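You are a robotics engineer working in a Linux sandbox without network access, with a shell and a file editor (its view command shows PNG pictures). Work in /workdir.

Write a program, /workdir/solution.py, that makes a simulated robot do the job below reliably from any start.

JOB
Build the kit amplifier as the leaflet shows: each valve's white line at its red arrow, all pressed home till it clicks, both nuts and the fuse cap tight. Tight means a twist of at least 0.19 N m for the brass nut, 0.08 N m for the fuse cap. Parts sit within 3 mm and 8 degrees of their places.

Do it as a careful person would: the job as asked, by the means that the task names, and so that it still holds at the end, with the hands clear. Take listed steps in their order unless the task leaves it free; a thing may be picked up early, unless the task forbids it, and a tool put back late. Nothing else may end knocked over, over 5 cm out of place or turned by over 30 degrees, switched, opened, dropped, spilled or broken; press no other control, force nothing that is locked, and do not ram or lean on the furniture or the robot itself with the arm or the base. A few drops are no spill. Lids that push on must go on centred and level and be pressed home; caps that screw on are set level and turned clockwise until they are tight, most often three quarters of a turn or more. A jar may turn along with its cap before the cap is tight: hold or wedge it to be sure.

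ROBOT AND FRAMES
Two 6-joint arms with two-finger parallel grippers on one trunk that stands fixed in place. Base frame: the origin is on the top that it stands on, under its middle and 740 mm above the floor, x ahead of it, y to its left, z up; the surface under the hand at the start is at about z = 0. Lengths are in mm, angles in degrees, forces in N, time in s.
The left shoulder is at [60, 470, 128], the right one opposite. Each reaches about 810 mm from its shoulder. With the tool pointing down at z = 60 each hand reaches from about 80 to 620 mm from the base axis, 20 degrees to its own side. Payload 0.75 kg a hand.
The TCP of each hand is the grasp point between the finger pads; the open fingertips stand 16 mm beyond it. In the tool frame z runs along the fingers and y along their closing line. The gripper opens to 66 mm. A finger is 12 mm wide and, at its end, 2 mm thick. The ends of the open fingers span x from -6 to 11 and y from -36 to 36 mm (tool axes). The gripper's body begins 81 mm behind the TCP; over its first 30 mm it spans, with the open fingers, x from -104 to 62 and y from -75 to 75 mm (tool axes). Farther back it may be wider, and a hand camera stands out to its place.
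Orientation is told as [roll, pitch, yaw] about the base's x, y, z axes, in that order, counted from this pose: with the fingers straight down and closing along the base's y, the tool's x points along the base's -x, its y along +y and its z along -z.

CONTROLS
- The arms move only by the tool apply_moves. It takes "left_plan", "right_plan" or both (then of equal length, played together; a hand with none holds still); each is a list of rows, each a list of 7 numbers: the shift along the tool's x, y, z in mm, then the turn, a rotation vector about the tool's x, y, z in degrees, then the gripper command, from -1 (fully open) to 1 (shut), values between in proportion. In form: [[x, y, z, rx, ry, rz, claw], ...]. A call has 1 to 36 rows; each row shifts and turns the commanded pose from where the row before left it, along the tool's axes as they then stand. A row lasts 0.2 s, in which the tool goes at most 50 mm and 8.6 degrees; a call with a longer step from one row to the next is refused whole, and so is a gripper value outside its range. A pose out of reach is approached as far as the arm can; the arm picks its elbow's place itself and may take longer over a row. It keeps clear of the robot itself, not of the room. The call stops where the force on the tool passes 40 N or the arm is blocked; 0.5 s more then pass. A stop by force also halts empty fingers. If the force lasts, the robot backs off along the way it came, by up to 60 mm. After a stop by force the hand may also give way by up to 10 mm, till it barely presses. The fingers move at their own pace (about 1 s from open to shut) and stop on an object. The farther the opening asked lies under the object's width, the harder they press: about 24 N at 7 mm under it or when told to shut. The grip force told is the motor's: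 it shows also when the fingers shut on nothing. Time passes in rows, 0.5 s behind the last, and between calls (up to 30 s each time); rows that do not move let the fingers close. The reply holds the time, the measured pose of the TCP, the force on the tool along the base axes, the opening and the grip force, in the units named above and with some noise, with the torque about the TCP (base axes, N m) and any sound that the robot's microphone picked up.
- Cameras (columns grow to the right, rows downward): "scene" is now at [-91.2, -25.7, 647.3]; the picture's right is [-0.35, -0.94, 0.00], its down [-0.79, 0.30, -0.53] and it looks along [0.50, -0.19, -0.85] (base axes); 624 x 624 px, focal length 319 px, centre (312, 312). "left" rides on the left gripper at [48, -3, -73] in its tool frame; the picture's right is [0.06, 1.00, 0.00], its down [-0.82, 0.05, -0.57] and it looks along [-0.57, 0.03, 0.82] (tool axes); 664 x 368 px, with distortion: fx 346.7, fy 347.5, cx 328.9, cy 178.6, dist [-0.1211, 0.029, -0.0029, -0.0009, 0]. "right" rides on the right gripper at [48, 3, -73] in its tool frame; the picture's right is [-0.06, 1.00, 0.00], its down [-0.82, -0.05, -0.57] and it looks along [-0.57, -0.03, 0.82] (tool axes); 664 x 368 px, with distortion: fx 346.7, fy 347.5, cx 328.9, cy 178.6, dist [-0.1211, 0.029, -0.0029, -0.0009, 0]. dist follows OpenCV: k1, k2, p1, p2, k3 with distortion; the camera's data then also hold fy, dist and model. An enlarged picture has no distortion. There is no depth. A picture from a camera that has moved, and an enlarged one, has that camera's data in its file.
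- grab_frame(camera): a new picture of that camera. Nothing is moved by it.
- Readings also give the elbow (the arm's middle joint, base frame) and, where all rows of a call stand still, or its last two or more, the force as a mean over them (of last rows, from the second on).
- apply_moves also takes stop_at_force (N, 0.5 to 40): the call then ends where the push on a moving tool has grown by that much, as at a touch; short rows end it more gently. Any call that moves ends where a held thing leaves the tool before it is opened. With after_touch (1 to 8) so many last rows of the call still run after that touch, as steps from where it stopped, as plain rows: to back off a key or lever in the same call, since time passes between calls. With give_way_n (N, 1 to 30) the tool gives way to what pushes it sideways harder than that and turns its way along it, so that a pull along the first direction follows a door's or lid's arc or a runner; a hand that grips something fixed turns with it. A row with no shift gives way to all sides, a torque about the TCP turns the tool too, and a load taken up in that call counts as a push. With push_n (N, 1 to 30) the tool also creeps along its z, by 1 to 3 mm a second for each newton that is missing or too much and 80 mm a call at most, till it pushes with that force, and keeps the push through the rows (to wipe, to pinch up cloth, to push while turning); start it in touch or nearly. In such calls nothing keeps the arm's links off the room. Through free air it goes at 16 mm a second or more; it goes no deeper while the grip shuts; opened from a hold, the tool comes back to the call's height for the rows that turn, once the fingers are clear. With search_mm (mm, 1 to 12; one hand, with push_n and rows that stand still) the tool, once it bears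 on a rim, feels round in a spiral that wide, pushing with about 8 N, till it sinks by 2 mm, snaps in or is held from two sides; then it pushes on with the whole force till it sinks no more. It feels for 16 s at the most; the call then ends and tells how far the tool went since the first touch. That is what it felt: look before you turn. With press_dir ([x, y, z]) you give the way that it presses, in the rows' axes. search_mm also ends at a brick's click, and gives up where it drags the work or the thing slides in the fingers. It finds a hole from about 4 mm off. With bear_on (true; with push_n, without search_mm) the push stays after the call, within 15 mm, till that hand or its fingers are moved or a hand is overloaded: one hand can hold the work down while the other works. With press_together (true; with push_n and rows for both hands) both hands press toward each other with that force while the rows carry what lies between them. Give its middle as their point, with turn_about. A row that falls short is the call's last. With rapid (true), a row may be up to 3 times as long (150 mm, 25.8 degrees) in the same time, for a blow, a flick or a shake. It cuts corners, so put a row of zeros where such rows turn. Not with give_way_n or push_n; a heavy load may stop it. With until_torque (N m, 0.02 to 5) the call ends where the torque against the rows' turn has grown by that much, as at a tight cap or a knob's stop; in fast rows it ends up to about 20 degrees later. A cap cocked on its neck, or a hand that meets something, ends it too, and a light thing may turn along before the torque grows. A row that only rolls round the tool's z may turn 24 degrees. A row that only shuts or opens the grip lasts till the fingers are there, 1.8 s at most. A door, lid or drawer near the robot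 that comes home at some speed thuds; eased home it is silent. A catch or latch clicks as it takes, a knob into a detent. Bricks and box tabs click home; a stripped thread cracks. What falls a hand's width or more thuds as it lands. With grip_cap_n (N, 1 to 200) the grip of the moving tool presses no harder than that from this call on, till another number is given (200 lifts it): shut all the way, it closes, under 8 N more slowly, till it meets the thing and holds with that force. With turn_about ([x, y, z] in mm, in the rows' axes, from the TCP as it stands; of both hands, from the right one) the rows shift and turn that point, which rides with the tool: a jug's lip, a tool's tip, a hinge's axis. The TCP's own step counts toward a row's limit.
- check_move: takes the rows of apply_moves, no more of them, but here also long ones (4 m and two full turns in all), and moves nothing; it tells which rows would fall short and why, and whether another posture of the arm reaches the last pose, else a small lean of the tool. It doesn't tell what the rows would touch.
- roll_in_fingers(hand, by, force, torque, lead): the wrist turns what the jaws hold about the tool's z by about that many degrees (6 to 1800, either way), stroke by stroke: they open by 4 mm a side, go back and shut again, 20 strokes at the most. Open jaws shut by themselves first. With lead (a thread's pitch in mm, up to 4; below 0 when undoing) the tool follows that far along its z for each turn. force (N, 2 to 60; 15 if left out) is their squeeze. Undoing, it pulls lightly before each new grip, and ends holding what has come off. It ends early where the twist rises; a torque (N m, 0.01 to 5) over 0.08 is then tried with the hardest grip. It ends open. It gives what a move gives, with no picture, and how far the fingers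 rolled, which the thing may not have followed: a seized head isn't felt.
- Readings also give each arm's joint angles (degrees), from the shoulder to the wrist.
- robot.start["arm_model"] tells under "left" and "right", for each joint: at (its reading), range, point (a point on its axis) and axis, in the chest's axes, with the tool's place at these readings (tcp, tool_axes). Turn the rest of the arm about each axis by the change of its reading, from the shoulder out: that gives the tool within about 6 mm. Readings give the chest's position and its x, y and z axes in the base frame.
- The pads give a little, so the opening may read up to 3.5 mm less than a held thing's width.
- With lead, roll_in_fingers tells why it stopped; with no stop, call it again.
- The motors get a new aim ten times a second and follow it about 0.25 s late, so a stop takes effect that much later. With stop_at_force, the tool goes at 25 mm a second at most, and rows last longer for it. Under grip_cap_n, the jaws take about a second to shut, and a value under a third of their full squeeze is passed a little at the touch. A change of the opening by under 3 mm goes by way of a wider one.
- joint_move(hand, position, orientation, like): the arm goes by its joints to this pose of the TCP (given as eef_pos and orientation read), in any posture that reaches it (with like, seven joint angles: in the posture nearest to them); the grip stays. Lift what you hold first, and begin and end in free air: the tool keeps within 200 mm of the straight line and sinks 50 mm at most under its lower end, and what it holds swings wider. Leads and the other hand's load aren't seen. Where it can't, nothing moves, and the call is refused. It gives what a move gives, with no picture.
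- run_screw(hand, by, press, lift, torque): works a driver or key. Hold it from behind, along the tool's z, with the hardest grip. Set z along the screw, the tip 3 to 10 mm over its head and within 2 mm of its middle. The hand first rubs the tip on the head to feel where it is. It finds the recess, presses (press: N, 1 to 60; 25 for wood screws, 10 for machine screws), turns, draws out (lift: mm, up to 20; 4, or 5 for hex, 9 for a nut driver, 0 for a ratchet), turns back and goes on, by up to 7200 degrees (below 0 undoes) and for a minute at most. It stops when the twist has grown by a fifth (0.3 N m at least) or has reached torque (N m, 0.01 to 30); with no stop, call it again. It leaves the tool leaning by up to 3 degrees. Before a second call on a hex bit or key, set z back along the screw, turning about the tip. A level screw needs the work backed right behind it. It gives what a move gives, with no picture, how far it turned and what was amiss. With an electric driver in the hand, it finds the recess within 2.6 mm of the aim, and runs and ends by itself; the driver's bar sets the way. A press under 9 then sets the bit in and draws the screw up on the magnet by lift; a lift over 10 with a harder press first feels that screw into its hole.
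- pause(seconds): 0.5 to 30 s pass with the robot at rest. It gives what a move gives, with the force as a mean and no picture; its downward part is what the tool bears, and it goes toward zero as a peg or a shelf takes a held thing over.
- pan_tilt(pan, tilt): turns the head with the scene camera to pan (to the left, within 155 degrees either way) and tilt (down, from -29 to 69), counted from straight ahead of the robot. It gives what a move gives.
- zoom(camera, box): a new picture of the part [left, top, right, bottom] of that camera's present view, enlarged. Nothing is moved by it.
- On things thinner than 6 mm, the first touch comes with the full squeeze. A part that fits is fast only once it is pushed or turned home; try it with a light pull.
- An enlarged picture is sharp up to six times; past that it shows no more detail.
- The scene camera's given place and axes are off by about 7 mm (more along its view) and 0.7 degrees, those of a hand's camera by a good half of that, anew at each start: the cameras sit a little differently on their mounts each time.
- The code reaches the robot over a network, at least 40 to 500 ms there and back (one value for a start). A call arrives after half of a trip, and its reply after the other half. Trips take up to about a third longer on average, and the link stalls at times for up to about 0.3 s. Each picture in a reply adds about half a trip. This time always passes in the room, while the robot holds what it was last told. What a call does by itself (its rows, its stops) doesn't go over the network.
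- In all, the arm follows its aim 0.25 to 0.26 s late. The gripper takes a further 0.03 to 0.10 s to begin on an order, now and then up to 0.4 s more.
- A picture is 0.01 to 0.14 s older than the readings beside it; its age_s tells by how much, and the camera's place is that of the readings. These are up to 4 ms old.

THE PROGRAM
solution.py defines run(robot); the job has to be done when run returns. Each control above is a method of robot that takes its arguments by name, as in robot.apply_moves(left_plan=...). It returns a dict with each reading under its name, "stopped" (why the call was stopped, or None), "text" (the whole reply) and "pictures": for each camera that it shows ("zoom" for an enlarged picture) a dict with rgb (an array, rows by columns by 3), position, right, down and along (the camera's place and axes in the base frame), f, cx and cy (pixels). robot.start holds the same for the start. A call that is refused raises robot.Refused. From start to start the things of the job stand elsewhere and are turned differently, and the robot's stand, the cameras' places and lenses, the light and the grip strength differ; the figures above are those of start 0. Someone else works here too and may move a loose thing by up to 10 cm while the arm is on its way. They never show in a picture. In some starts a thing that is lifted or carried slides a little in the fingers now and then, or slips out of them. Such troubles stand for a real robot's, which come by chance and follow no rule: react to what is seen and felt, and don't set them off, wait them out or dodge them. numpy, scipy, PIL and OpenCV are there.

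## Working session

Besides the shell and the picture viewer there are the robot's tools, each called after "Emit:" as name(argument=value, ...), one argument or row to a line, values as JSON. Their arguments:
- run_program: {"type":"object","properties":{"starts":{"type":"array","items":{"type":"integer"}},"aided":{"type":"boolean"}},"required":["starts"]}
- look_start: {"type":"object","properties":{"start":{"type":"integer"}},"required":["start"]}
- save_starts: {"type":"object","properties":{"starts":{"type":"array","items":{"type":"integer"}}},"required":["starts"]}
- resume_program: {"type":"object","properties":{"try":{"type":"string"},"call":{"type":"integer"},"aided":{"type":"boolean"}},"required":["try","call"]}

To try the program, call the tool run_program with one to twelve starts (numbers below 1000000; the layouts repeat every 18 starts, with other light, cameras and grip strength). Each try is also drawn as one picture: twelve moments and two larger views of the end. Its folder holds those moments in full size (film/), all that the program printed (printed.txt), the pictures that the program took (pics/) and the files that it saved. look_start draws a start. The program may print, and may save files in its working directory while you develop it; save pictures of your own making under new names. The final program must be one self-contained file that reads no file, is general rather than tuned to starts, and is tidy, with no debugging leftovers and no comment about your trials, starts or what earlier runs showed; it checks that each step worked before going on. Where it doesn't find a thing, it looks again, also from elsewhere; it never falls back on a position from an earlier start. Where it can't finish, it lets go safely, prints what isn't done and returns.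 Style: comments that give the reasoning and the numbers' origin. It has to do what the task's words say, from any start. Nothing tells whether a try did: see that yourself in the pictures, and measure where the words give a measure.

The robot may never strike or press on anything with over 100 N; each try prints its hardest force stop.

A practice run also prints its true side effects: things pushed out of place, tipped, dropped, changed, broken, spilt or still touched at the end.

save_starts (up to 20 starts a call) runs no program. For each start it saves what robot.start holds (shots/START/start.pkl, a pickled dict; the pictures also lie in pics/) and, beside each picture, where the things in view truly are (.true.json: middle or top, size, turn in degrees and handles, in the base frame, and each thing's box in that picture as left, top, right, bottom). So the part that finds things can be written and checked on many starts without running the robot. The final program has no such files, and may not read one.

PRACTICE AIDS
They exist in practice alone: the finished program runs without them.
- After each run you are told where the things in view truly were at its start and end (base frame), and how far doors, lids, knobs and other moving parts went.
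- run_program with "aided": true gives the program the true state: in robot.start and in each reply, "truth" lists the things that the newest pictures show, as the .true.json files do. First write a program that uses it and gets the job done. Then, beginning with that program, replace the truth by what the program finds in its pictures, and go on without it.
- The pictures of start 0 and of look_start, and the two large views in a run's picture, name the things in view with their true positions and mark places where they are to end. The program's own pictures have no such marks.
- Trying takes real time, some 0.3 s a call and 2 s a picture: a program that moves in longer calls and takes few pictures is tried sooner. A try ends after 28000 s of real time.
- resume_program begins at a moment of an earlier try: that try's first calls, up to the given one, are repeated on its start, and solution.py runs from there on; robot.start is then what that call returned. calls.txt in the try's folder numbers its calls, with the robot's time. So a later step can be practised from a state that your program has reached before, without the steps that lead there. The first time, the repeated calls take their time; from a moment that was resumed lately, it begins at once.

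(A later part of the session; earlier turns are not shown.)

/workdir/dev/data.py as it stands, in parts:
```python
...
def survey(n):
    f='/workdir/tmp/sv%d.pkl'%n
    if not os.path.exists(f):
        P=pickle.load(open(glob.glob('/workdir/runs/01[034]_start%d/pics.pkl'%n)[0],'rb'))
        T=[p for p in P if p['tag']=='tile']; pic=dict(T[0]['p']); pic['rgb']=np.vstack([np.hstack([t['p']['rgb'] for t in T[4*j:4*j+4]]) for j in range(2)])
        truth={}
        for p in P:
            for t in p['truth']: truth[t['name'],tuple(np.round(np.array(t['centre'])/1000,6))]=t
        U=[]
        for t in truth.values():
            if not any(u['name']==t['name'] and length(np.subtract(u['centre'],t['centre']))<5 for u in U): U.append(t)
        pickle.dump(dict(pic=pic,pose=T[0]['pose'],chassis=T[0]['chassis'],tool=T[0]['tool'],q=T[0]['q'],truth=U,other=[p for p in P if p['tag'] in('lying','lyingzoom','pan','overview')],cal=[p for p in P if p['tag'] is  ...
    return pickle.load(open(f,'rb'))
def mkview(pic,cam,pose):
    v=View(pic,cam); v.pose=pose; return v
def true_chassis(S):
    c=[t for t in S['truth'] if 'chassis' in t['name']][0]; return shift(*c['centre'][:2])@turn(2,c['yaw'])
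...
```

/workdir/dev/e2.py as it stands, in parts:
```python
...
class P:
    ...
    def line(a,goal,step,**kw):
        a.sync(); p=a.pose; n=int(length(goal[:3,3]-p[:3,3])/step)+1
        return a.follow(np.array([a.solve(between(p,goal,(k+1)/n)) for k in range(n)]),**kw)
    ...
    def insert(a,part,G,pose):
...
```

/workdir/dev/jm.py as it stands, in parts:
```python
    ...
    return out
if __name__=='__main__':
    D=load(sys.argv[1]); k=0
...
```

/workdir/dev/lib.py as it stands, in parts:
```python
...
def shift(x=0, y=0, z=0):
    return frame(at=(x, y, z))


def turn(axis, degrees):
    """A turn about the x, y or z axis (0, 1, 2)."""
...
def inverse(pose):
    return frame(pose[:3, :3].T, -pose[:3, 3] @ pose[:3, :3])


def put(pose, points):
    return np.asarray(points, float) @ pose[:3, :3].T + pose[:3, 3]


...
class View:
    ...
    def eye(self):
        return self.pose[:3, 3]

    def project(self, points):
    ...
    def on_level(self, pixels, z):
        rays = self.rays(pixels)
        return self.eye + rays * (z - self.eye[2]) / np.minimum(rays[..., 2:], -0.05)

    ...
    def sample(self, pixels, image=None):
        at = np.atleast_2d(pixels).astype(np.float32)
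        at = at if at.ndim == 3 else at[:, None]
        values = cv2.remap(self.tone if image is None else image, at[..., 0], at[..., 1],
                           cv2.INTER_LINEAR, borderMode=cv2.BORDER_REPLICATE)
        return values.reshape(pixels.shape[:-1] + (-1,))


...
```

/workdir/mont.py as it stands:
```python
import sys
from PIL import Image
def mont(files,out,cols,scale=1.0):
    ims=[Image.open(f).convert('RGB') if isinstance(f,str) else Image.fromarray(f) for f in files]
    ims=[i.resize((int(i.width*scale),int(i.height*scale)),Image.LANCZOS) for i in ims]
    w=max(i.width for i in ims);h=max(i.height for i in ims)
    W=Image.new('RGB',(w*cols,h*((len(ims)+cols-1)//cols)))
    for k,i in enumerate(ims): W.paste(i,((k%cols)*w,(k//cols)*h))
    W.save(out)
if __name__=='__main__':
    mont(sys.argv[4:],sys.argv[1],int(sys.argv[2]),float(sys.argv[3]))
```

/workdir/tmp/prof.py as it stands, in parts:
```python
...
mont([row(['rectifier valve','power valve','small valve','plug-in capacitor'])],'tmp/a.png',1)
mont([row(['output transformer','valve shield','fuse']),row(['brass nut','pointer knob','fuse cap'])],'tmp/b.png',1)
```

View /workdir/tmp/a.png

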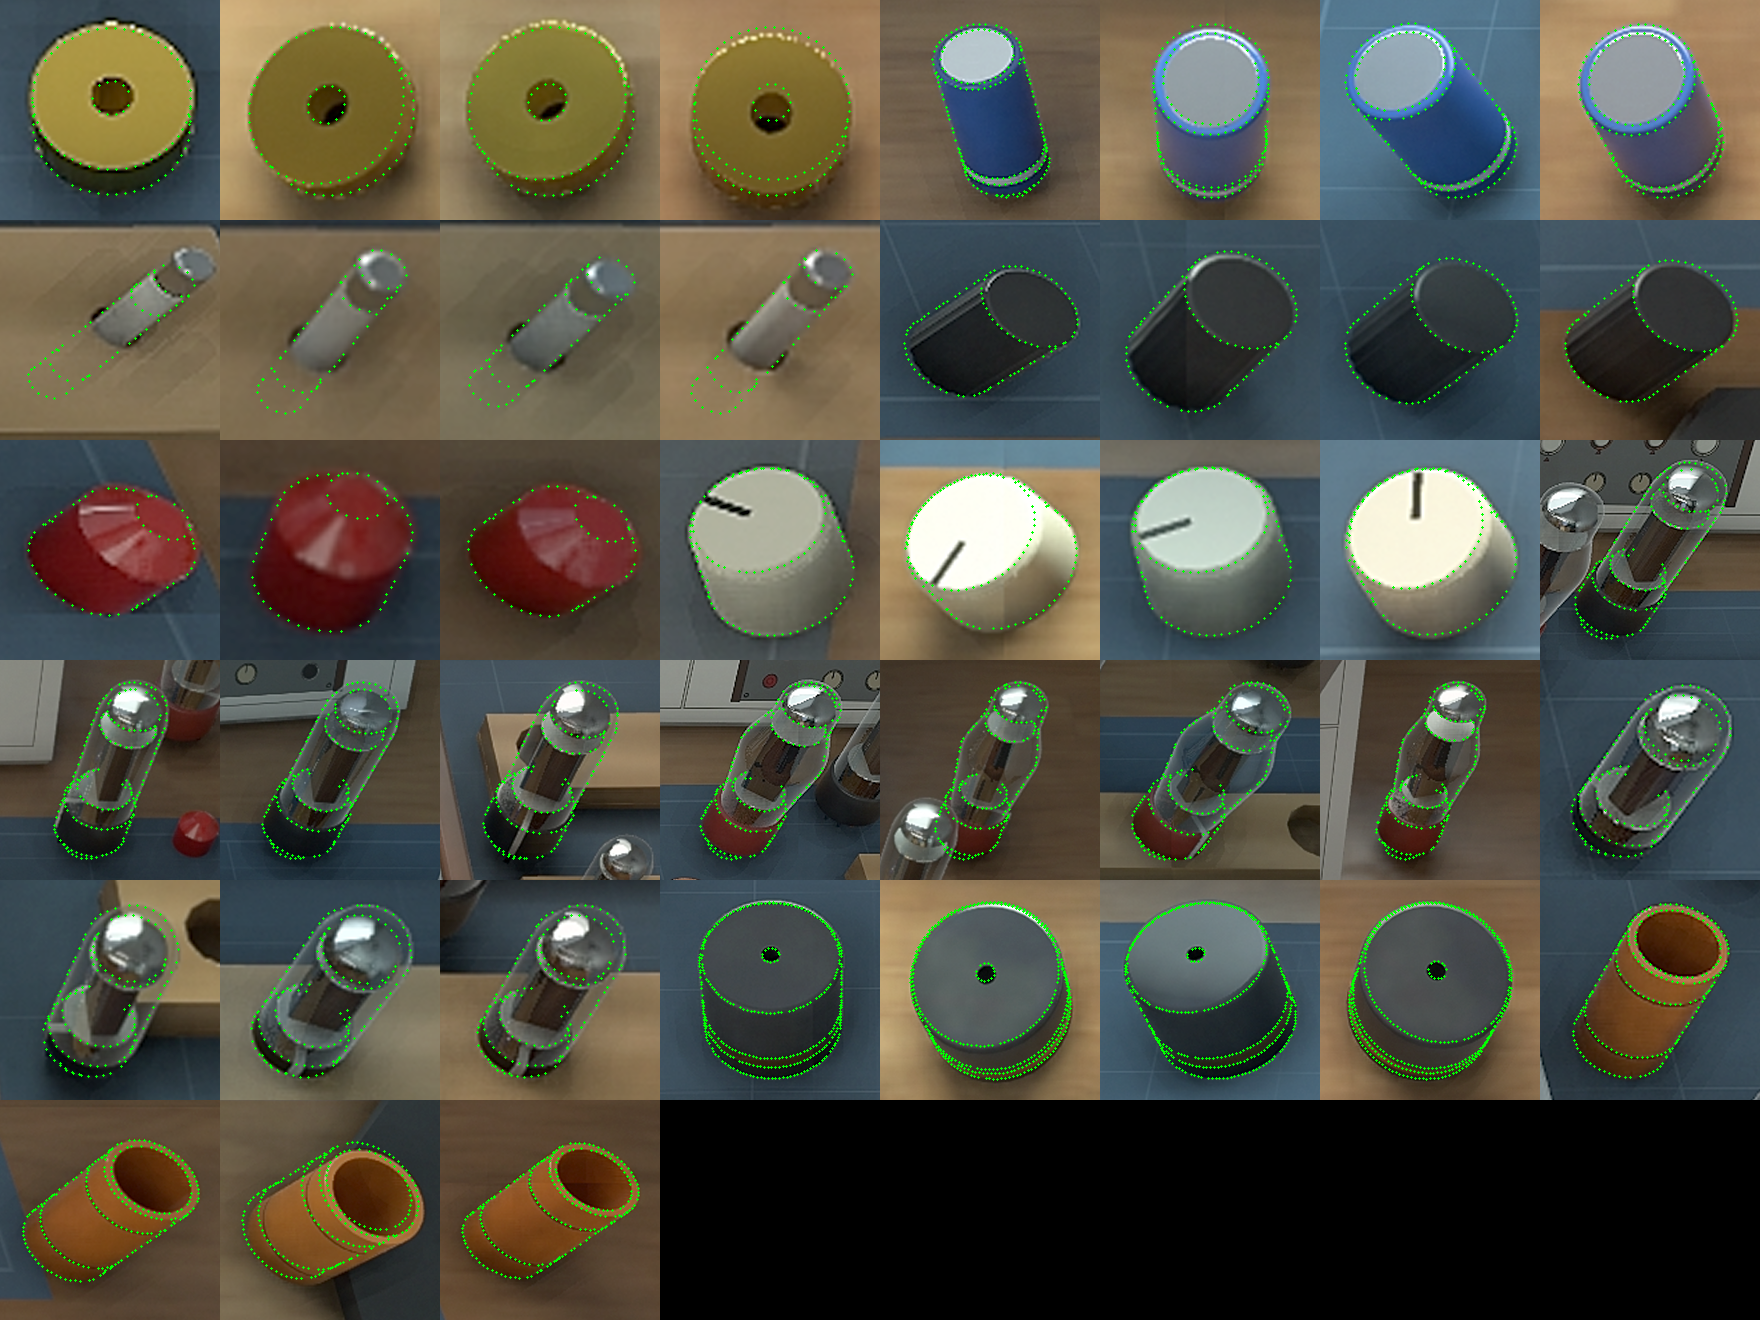

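```bash
cd /workdir && cat > tmp/r.py <<'E'
import sys; sys.path.insert(0,'dev')
from data import *
def rect(v,x0,x1,y0,y1,z,k,T=np.eye(4)):
    y,x=np.meshgrid(np.arange(y1,y0,-1/k),np.arange(x1,x0,-1/k))
    img=v.sample(v.project(put(T,np.stack([x,y,0*x+z],-1))),v.rgb); img=(255*(img/255.)**.75).astype(np.uint8)
    return img
if __name__=='__main__':
  ims=[]
  for n in range(18,36):
    S=survey(n); v=mkview(S['pic'],'scene',S['pose']); T=S['chassis']@inverse(true_chassis(S))
    img=rect(v,-60,720,-800,700,18,.42,T)
    for x in range(0,701,100): cv2.line(img,(0,int((720-x)*.42)),(8,int((720-x)*.42)),(0,255,0))
    for y in range(-800,701,100): cv2.line(img,(int((700-y)*.42),0),(int((700-y)*.42),8 if y else 20),(0,255,0))
    cv2.putText(img,str(n-18),(10,20),0,.7,(255,255,0),2); ims.append(img)
  mont(ims,'tmp/a.png',3)
E
python3 tmp/r.py
```

```text
(no output)
```

View /workdir/tmp/a.png

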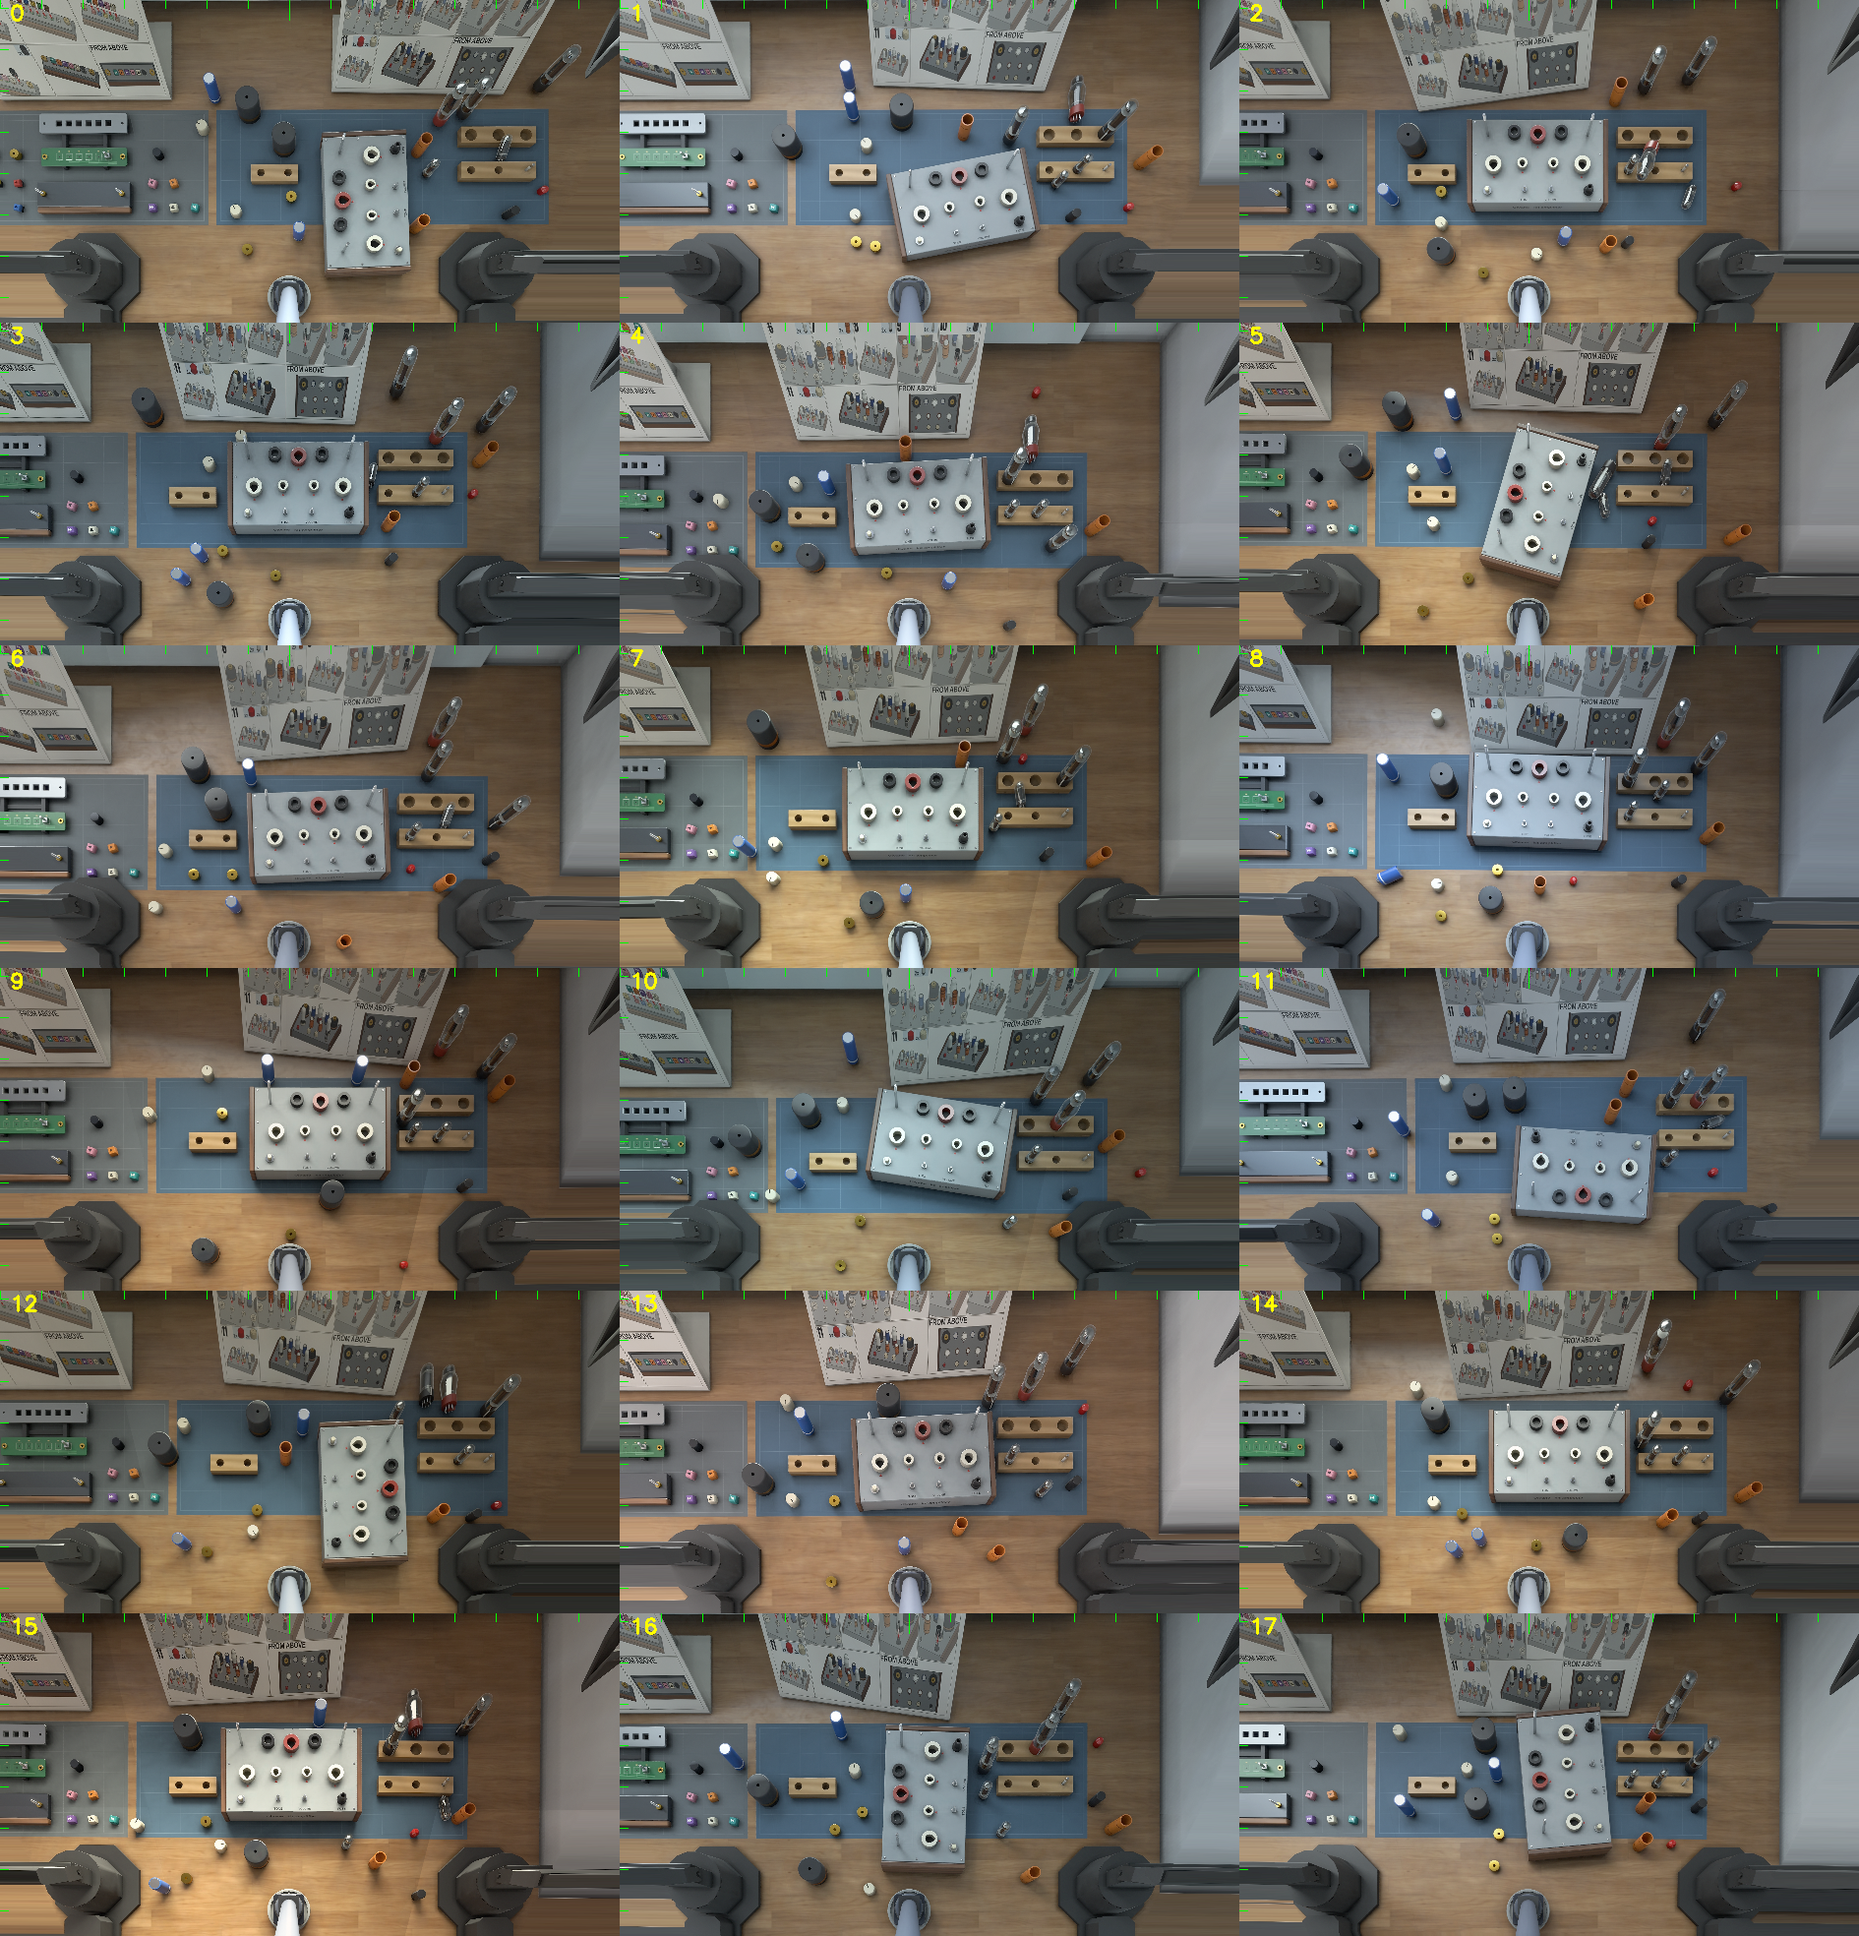

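```bash
cd /workdir && cat > tmp/r2.py <<'E'
import sys; sys.path[:0]=['dev','tmp']
from data import *
from r import rect
ims=[]
S=survey(23); v=mkview(S['pic'],'scene',S['pose']); T=S['chassis']@inverse(true_chassis(S))
def g(v,x0,x1,y0,y1,z,k):
    img=rect(v,x0,x1,y0,y1,z,k,T)
    for x in range(x0,x1+1,10):
        cv2.line(img,(0,int((x1-x)*k)),(10,int((x1-x)*k)),(0,255,0))
        if x%20==0: cv2.putText(img,str(x),(12,int((x1-x)*k)+4),0,.4,(255,255,0))
    for y in range(y0,y1+1,10):
        cv2.line(img,(int((y1-y)*k),0),(int((y1-y)*k),10),(0,255,0))
        if y%20==0: cv2.putText(img,str(y),(int((y1-y)*k)-14,22),0,.4,(255,255,0))
    return img
ims=[g(v,260,440,-420,-190,18,4),g(v,260,440,-420,-190,0,4),g(v,250,350,150,380,18,4),g(v,250,350,150,380,0,4)]
mont(ims,'tmp/a.png',2)
o=[p for p in S['other'] if p['tag'] in('overview','pan')]
mont([p['p']['rgb'] for p in o],'tmp/b.png',2,1.4)
E
python3 tmp/r2.py
```

```text
(no output)
```

View /workdir/tmp/a.png

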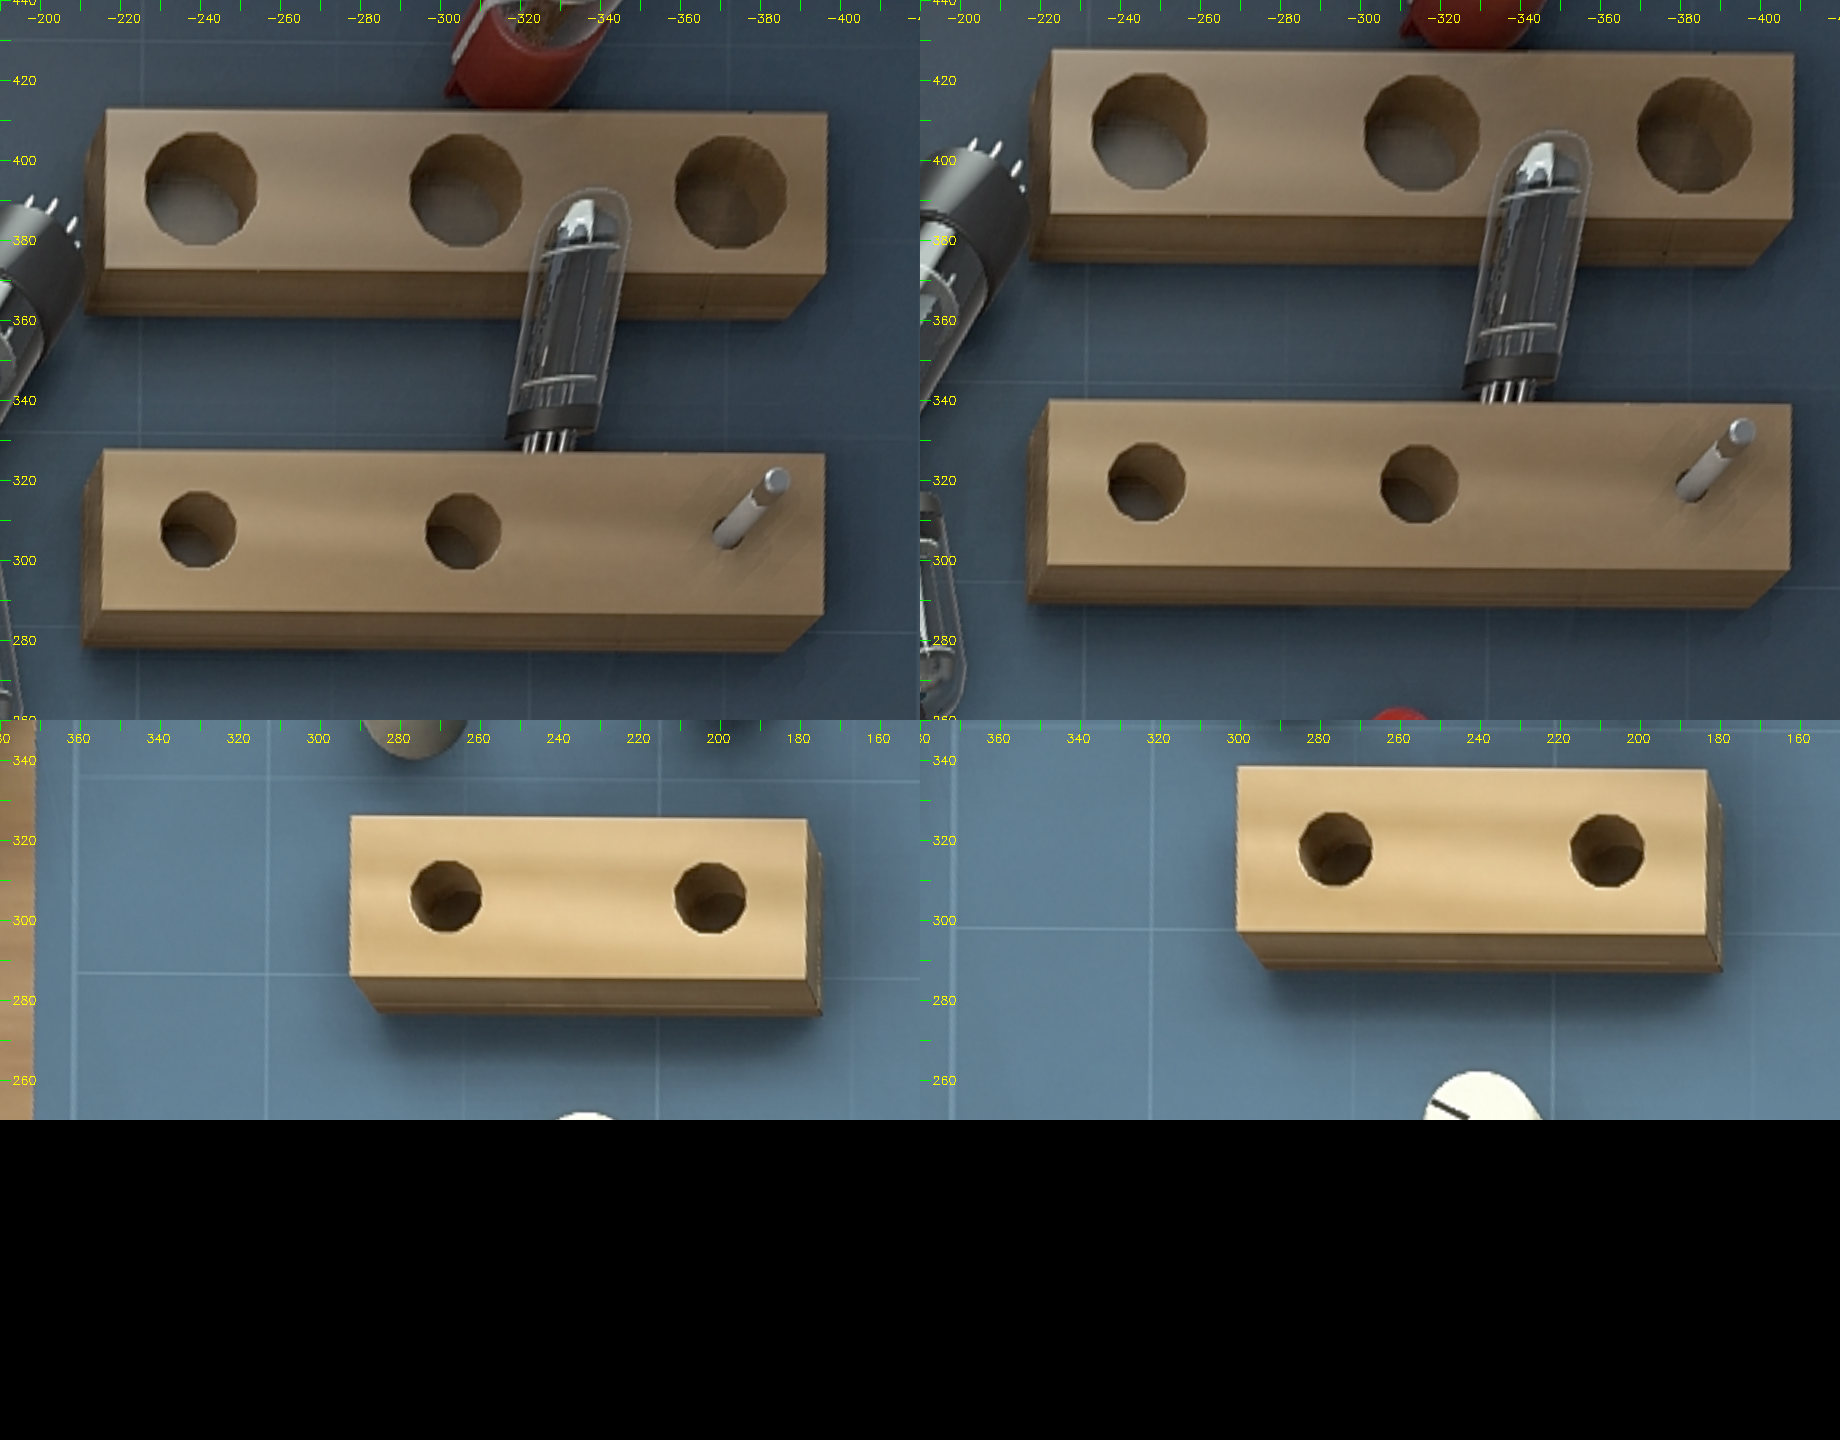

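View /workdir/tmp/b.png

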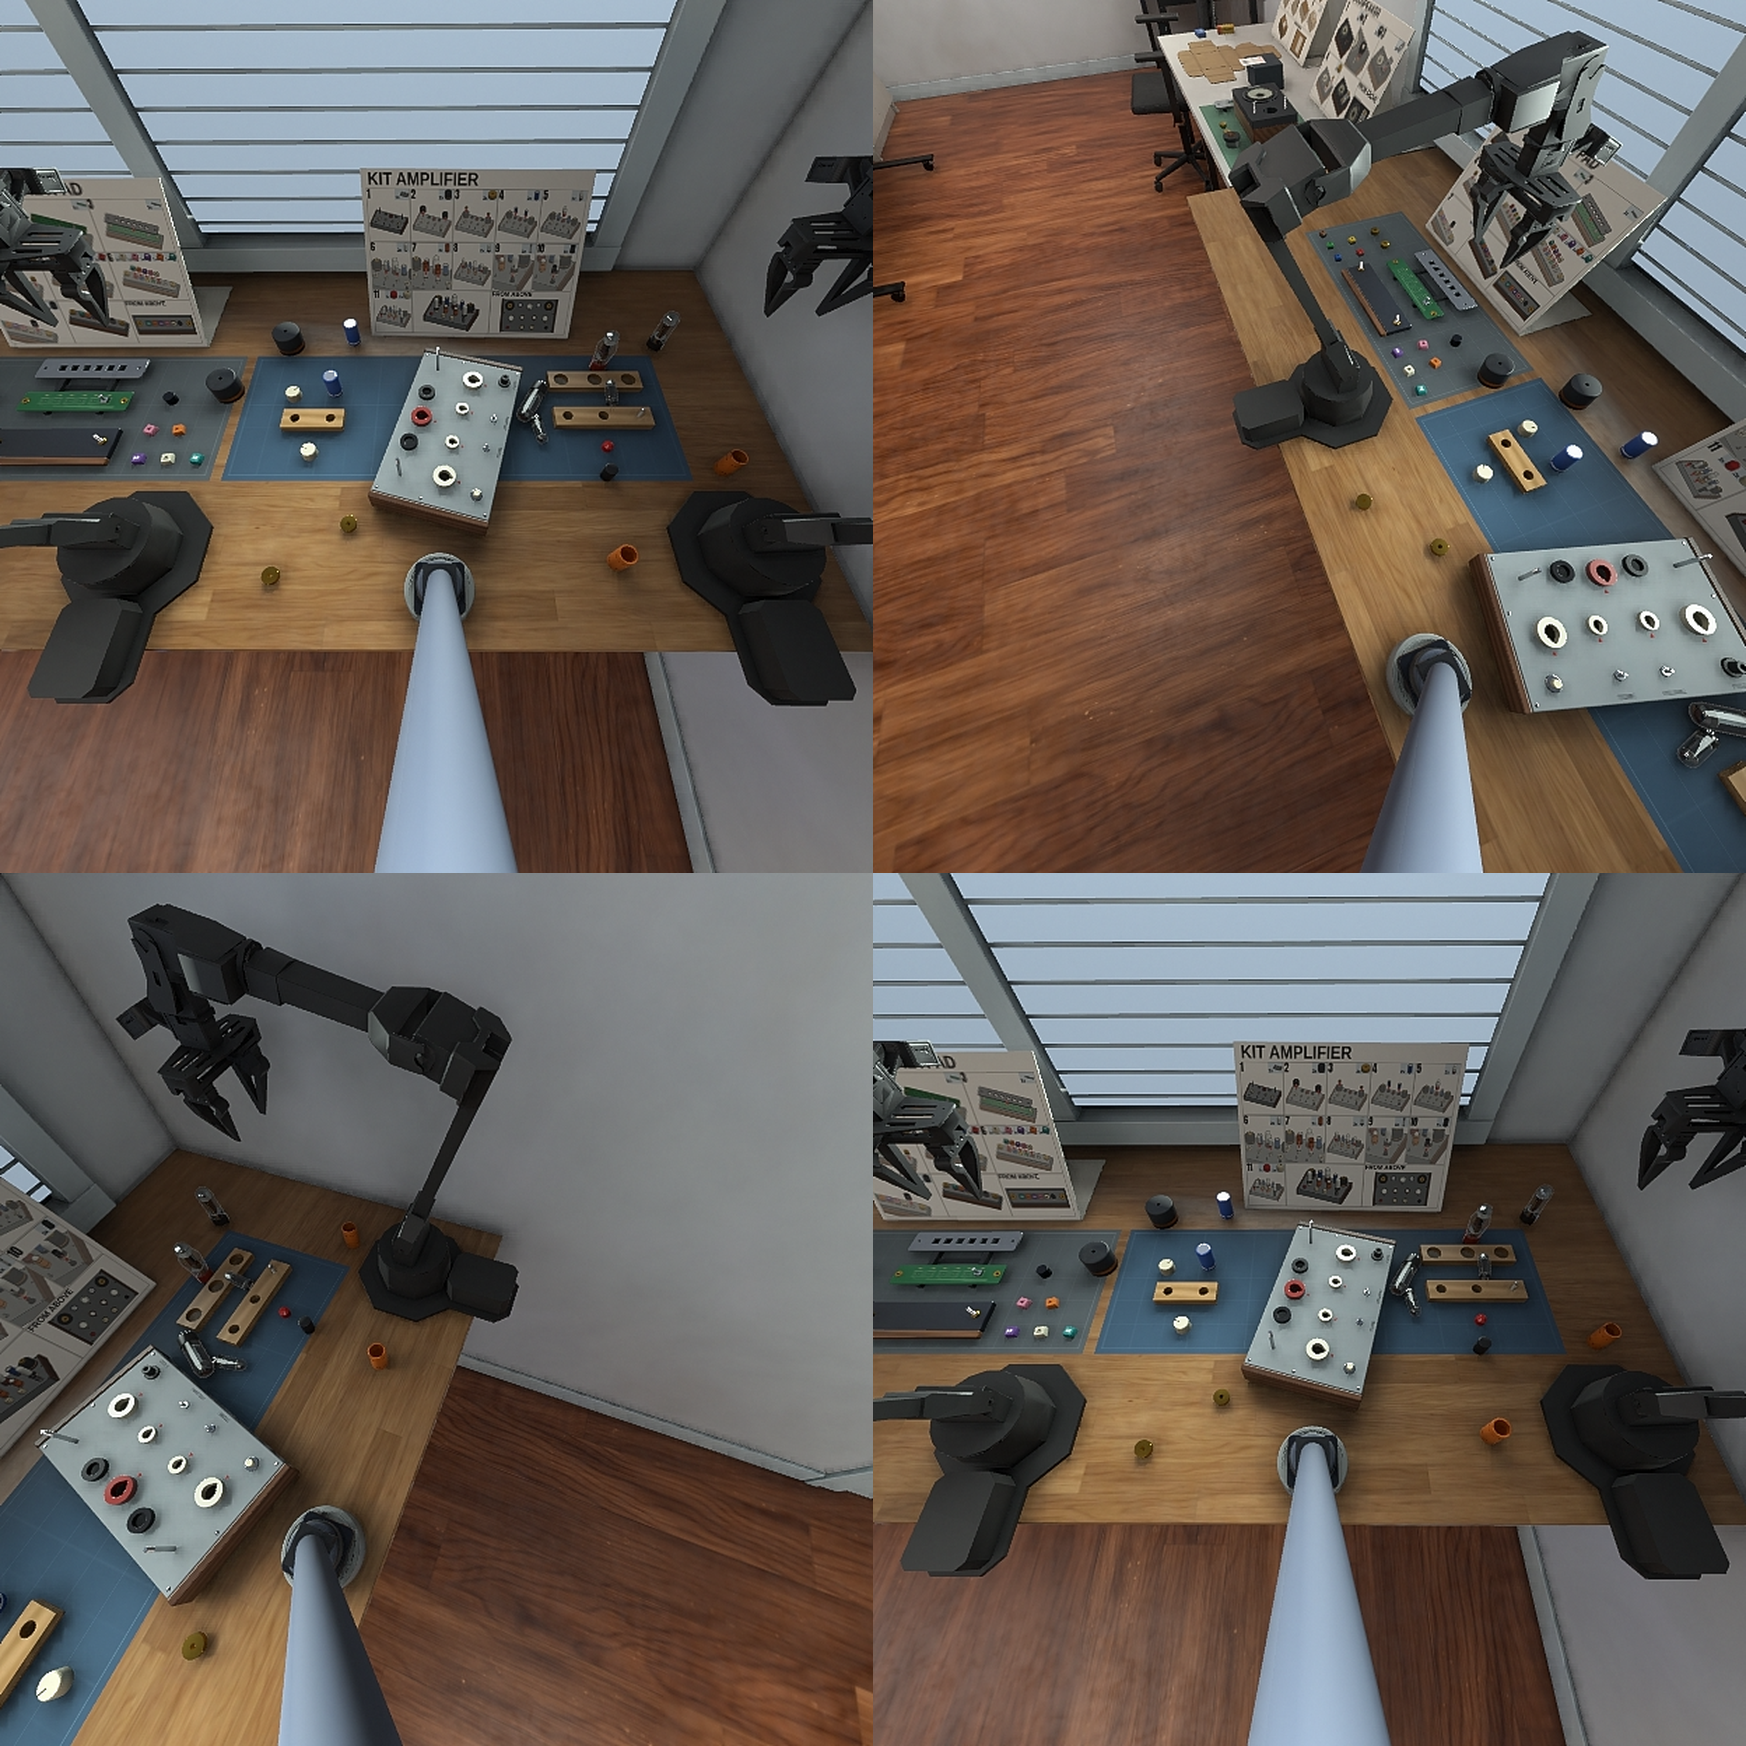

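```bash
cd /workdir && cat > tmp/r3.py <<'E'
import sys; sys.path[:0]=['dev','tmp']
from data import *
from scipy.optimize import least_squares
S=survey(23); o=[p for p in S['other'] if p['tag'] in('overview','pan')]
v=mkview(o[0]['p'],'scene',o[0]['pose']); print(v.eye)
def rectangle(x):
    P=shift(x[0],x[1],2)@turn(2,x[2])@turn(1,x[3]); return put(P,[(0,x[4]/2,0),(0,-x[4]/2,0),(0,x[4]/2,x[5]),(0,-x[4]/2,x[5])])
px=np.array([(373,336),(574,339),(360,169),(595,170)])/1.4
r=least_squares(lambda x:(v.project(rectangle(x))-px).ravel(),[500,-50,0,20,400,300]); print(r.x,r.fun)
v2=mkview(o[1]['p'],'scene',o[1]['pose'])
px2=(np.array([(1525,334),(1665,196),(1427,246)])-(873,0))/1.4; px1=np.array([(207,346),(162,179)])/1.4
r=least_squares(lambda x:np.r_[(v2.project(rectangle(x)[[1,3,0]])-px2).ravel(),(v.project(rectangle(x)[[1,3]])-px1).ravel()],[500,700,0,20,400,300]); print(r.x,r.fun)
print(v.on_level(np.array([(230,288),(430,651),(695,270),(213,527),(185,492),(29,697),(108,702)])/1.4,0))
# leaflet face, rectified
m=mkview(S['pic'],'scene',S['pose'])
E
python3 tmp/r3.py
```

```text
[-103.6    3.6  639.7]
[519.5 -79.   -1.3  36.6 436.8 307.9] [-1.1  0.8 -0.6 -0.8  1.   0.3  0.5 -0.3]
[491.2 657.4   6.7  37.9 345.8 305.9] [-2.6 -0.7 -0.4  0.8  0.  -0.   2.  -1.8 -0.2 -1. ]
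[[ 690.9  488.     0. ]
 [ -78.3   15.     0. ]
 [ 737.2 -638.5    0. ]
 [ 106.1  370.5    0. ]
 [ 168.7  435.4    0. ]
 [-125.7  555.1    0. ]
 [-132.8  446.2   -0. ]]
```

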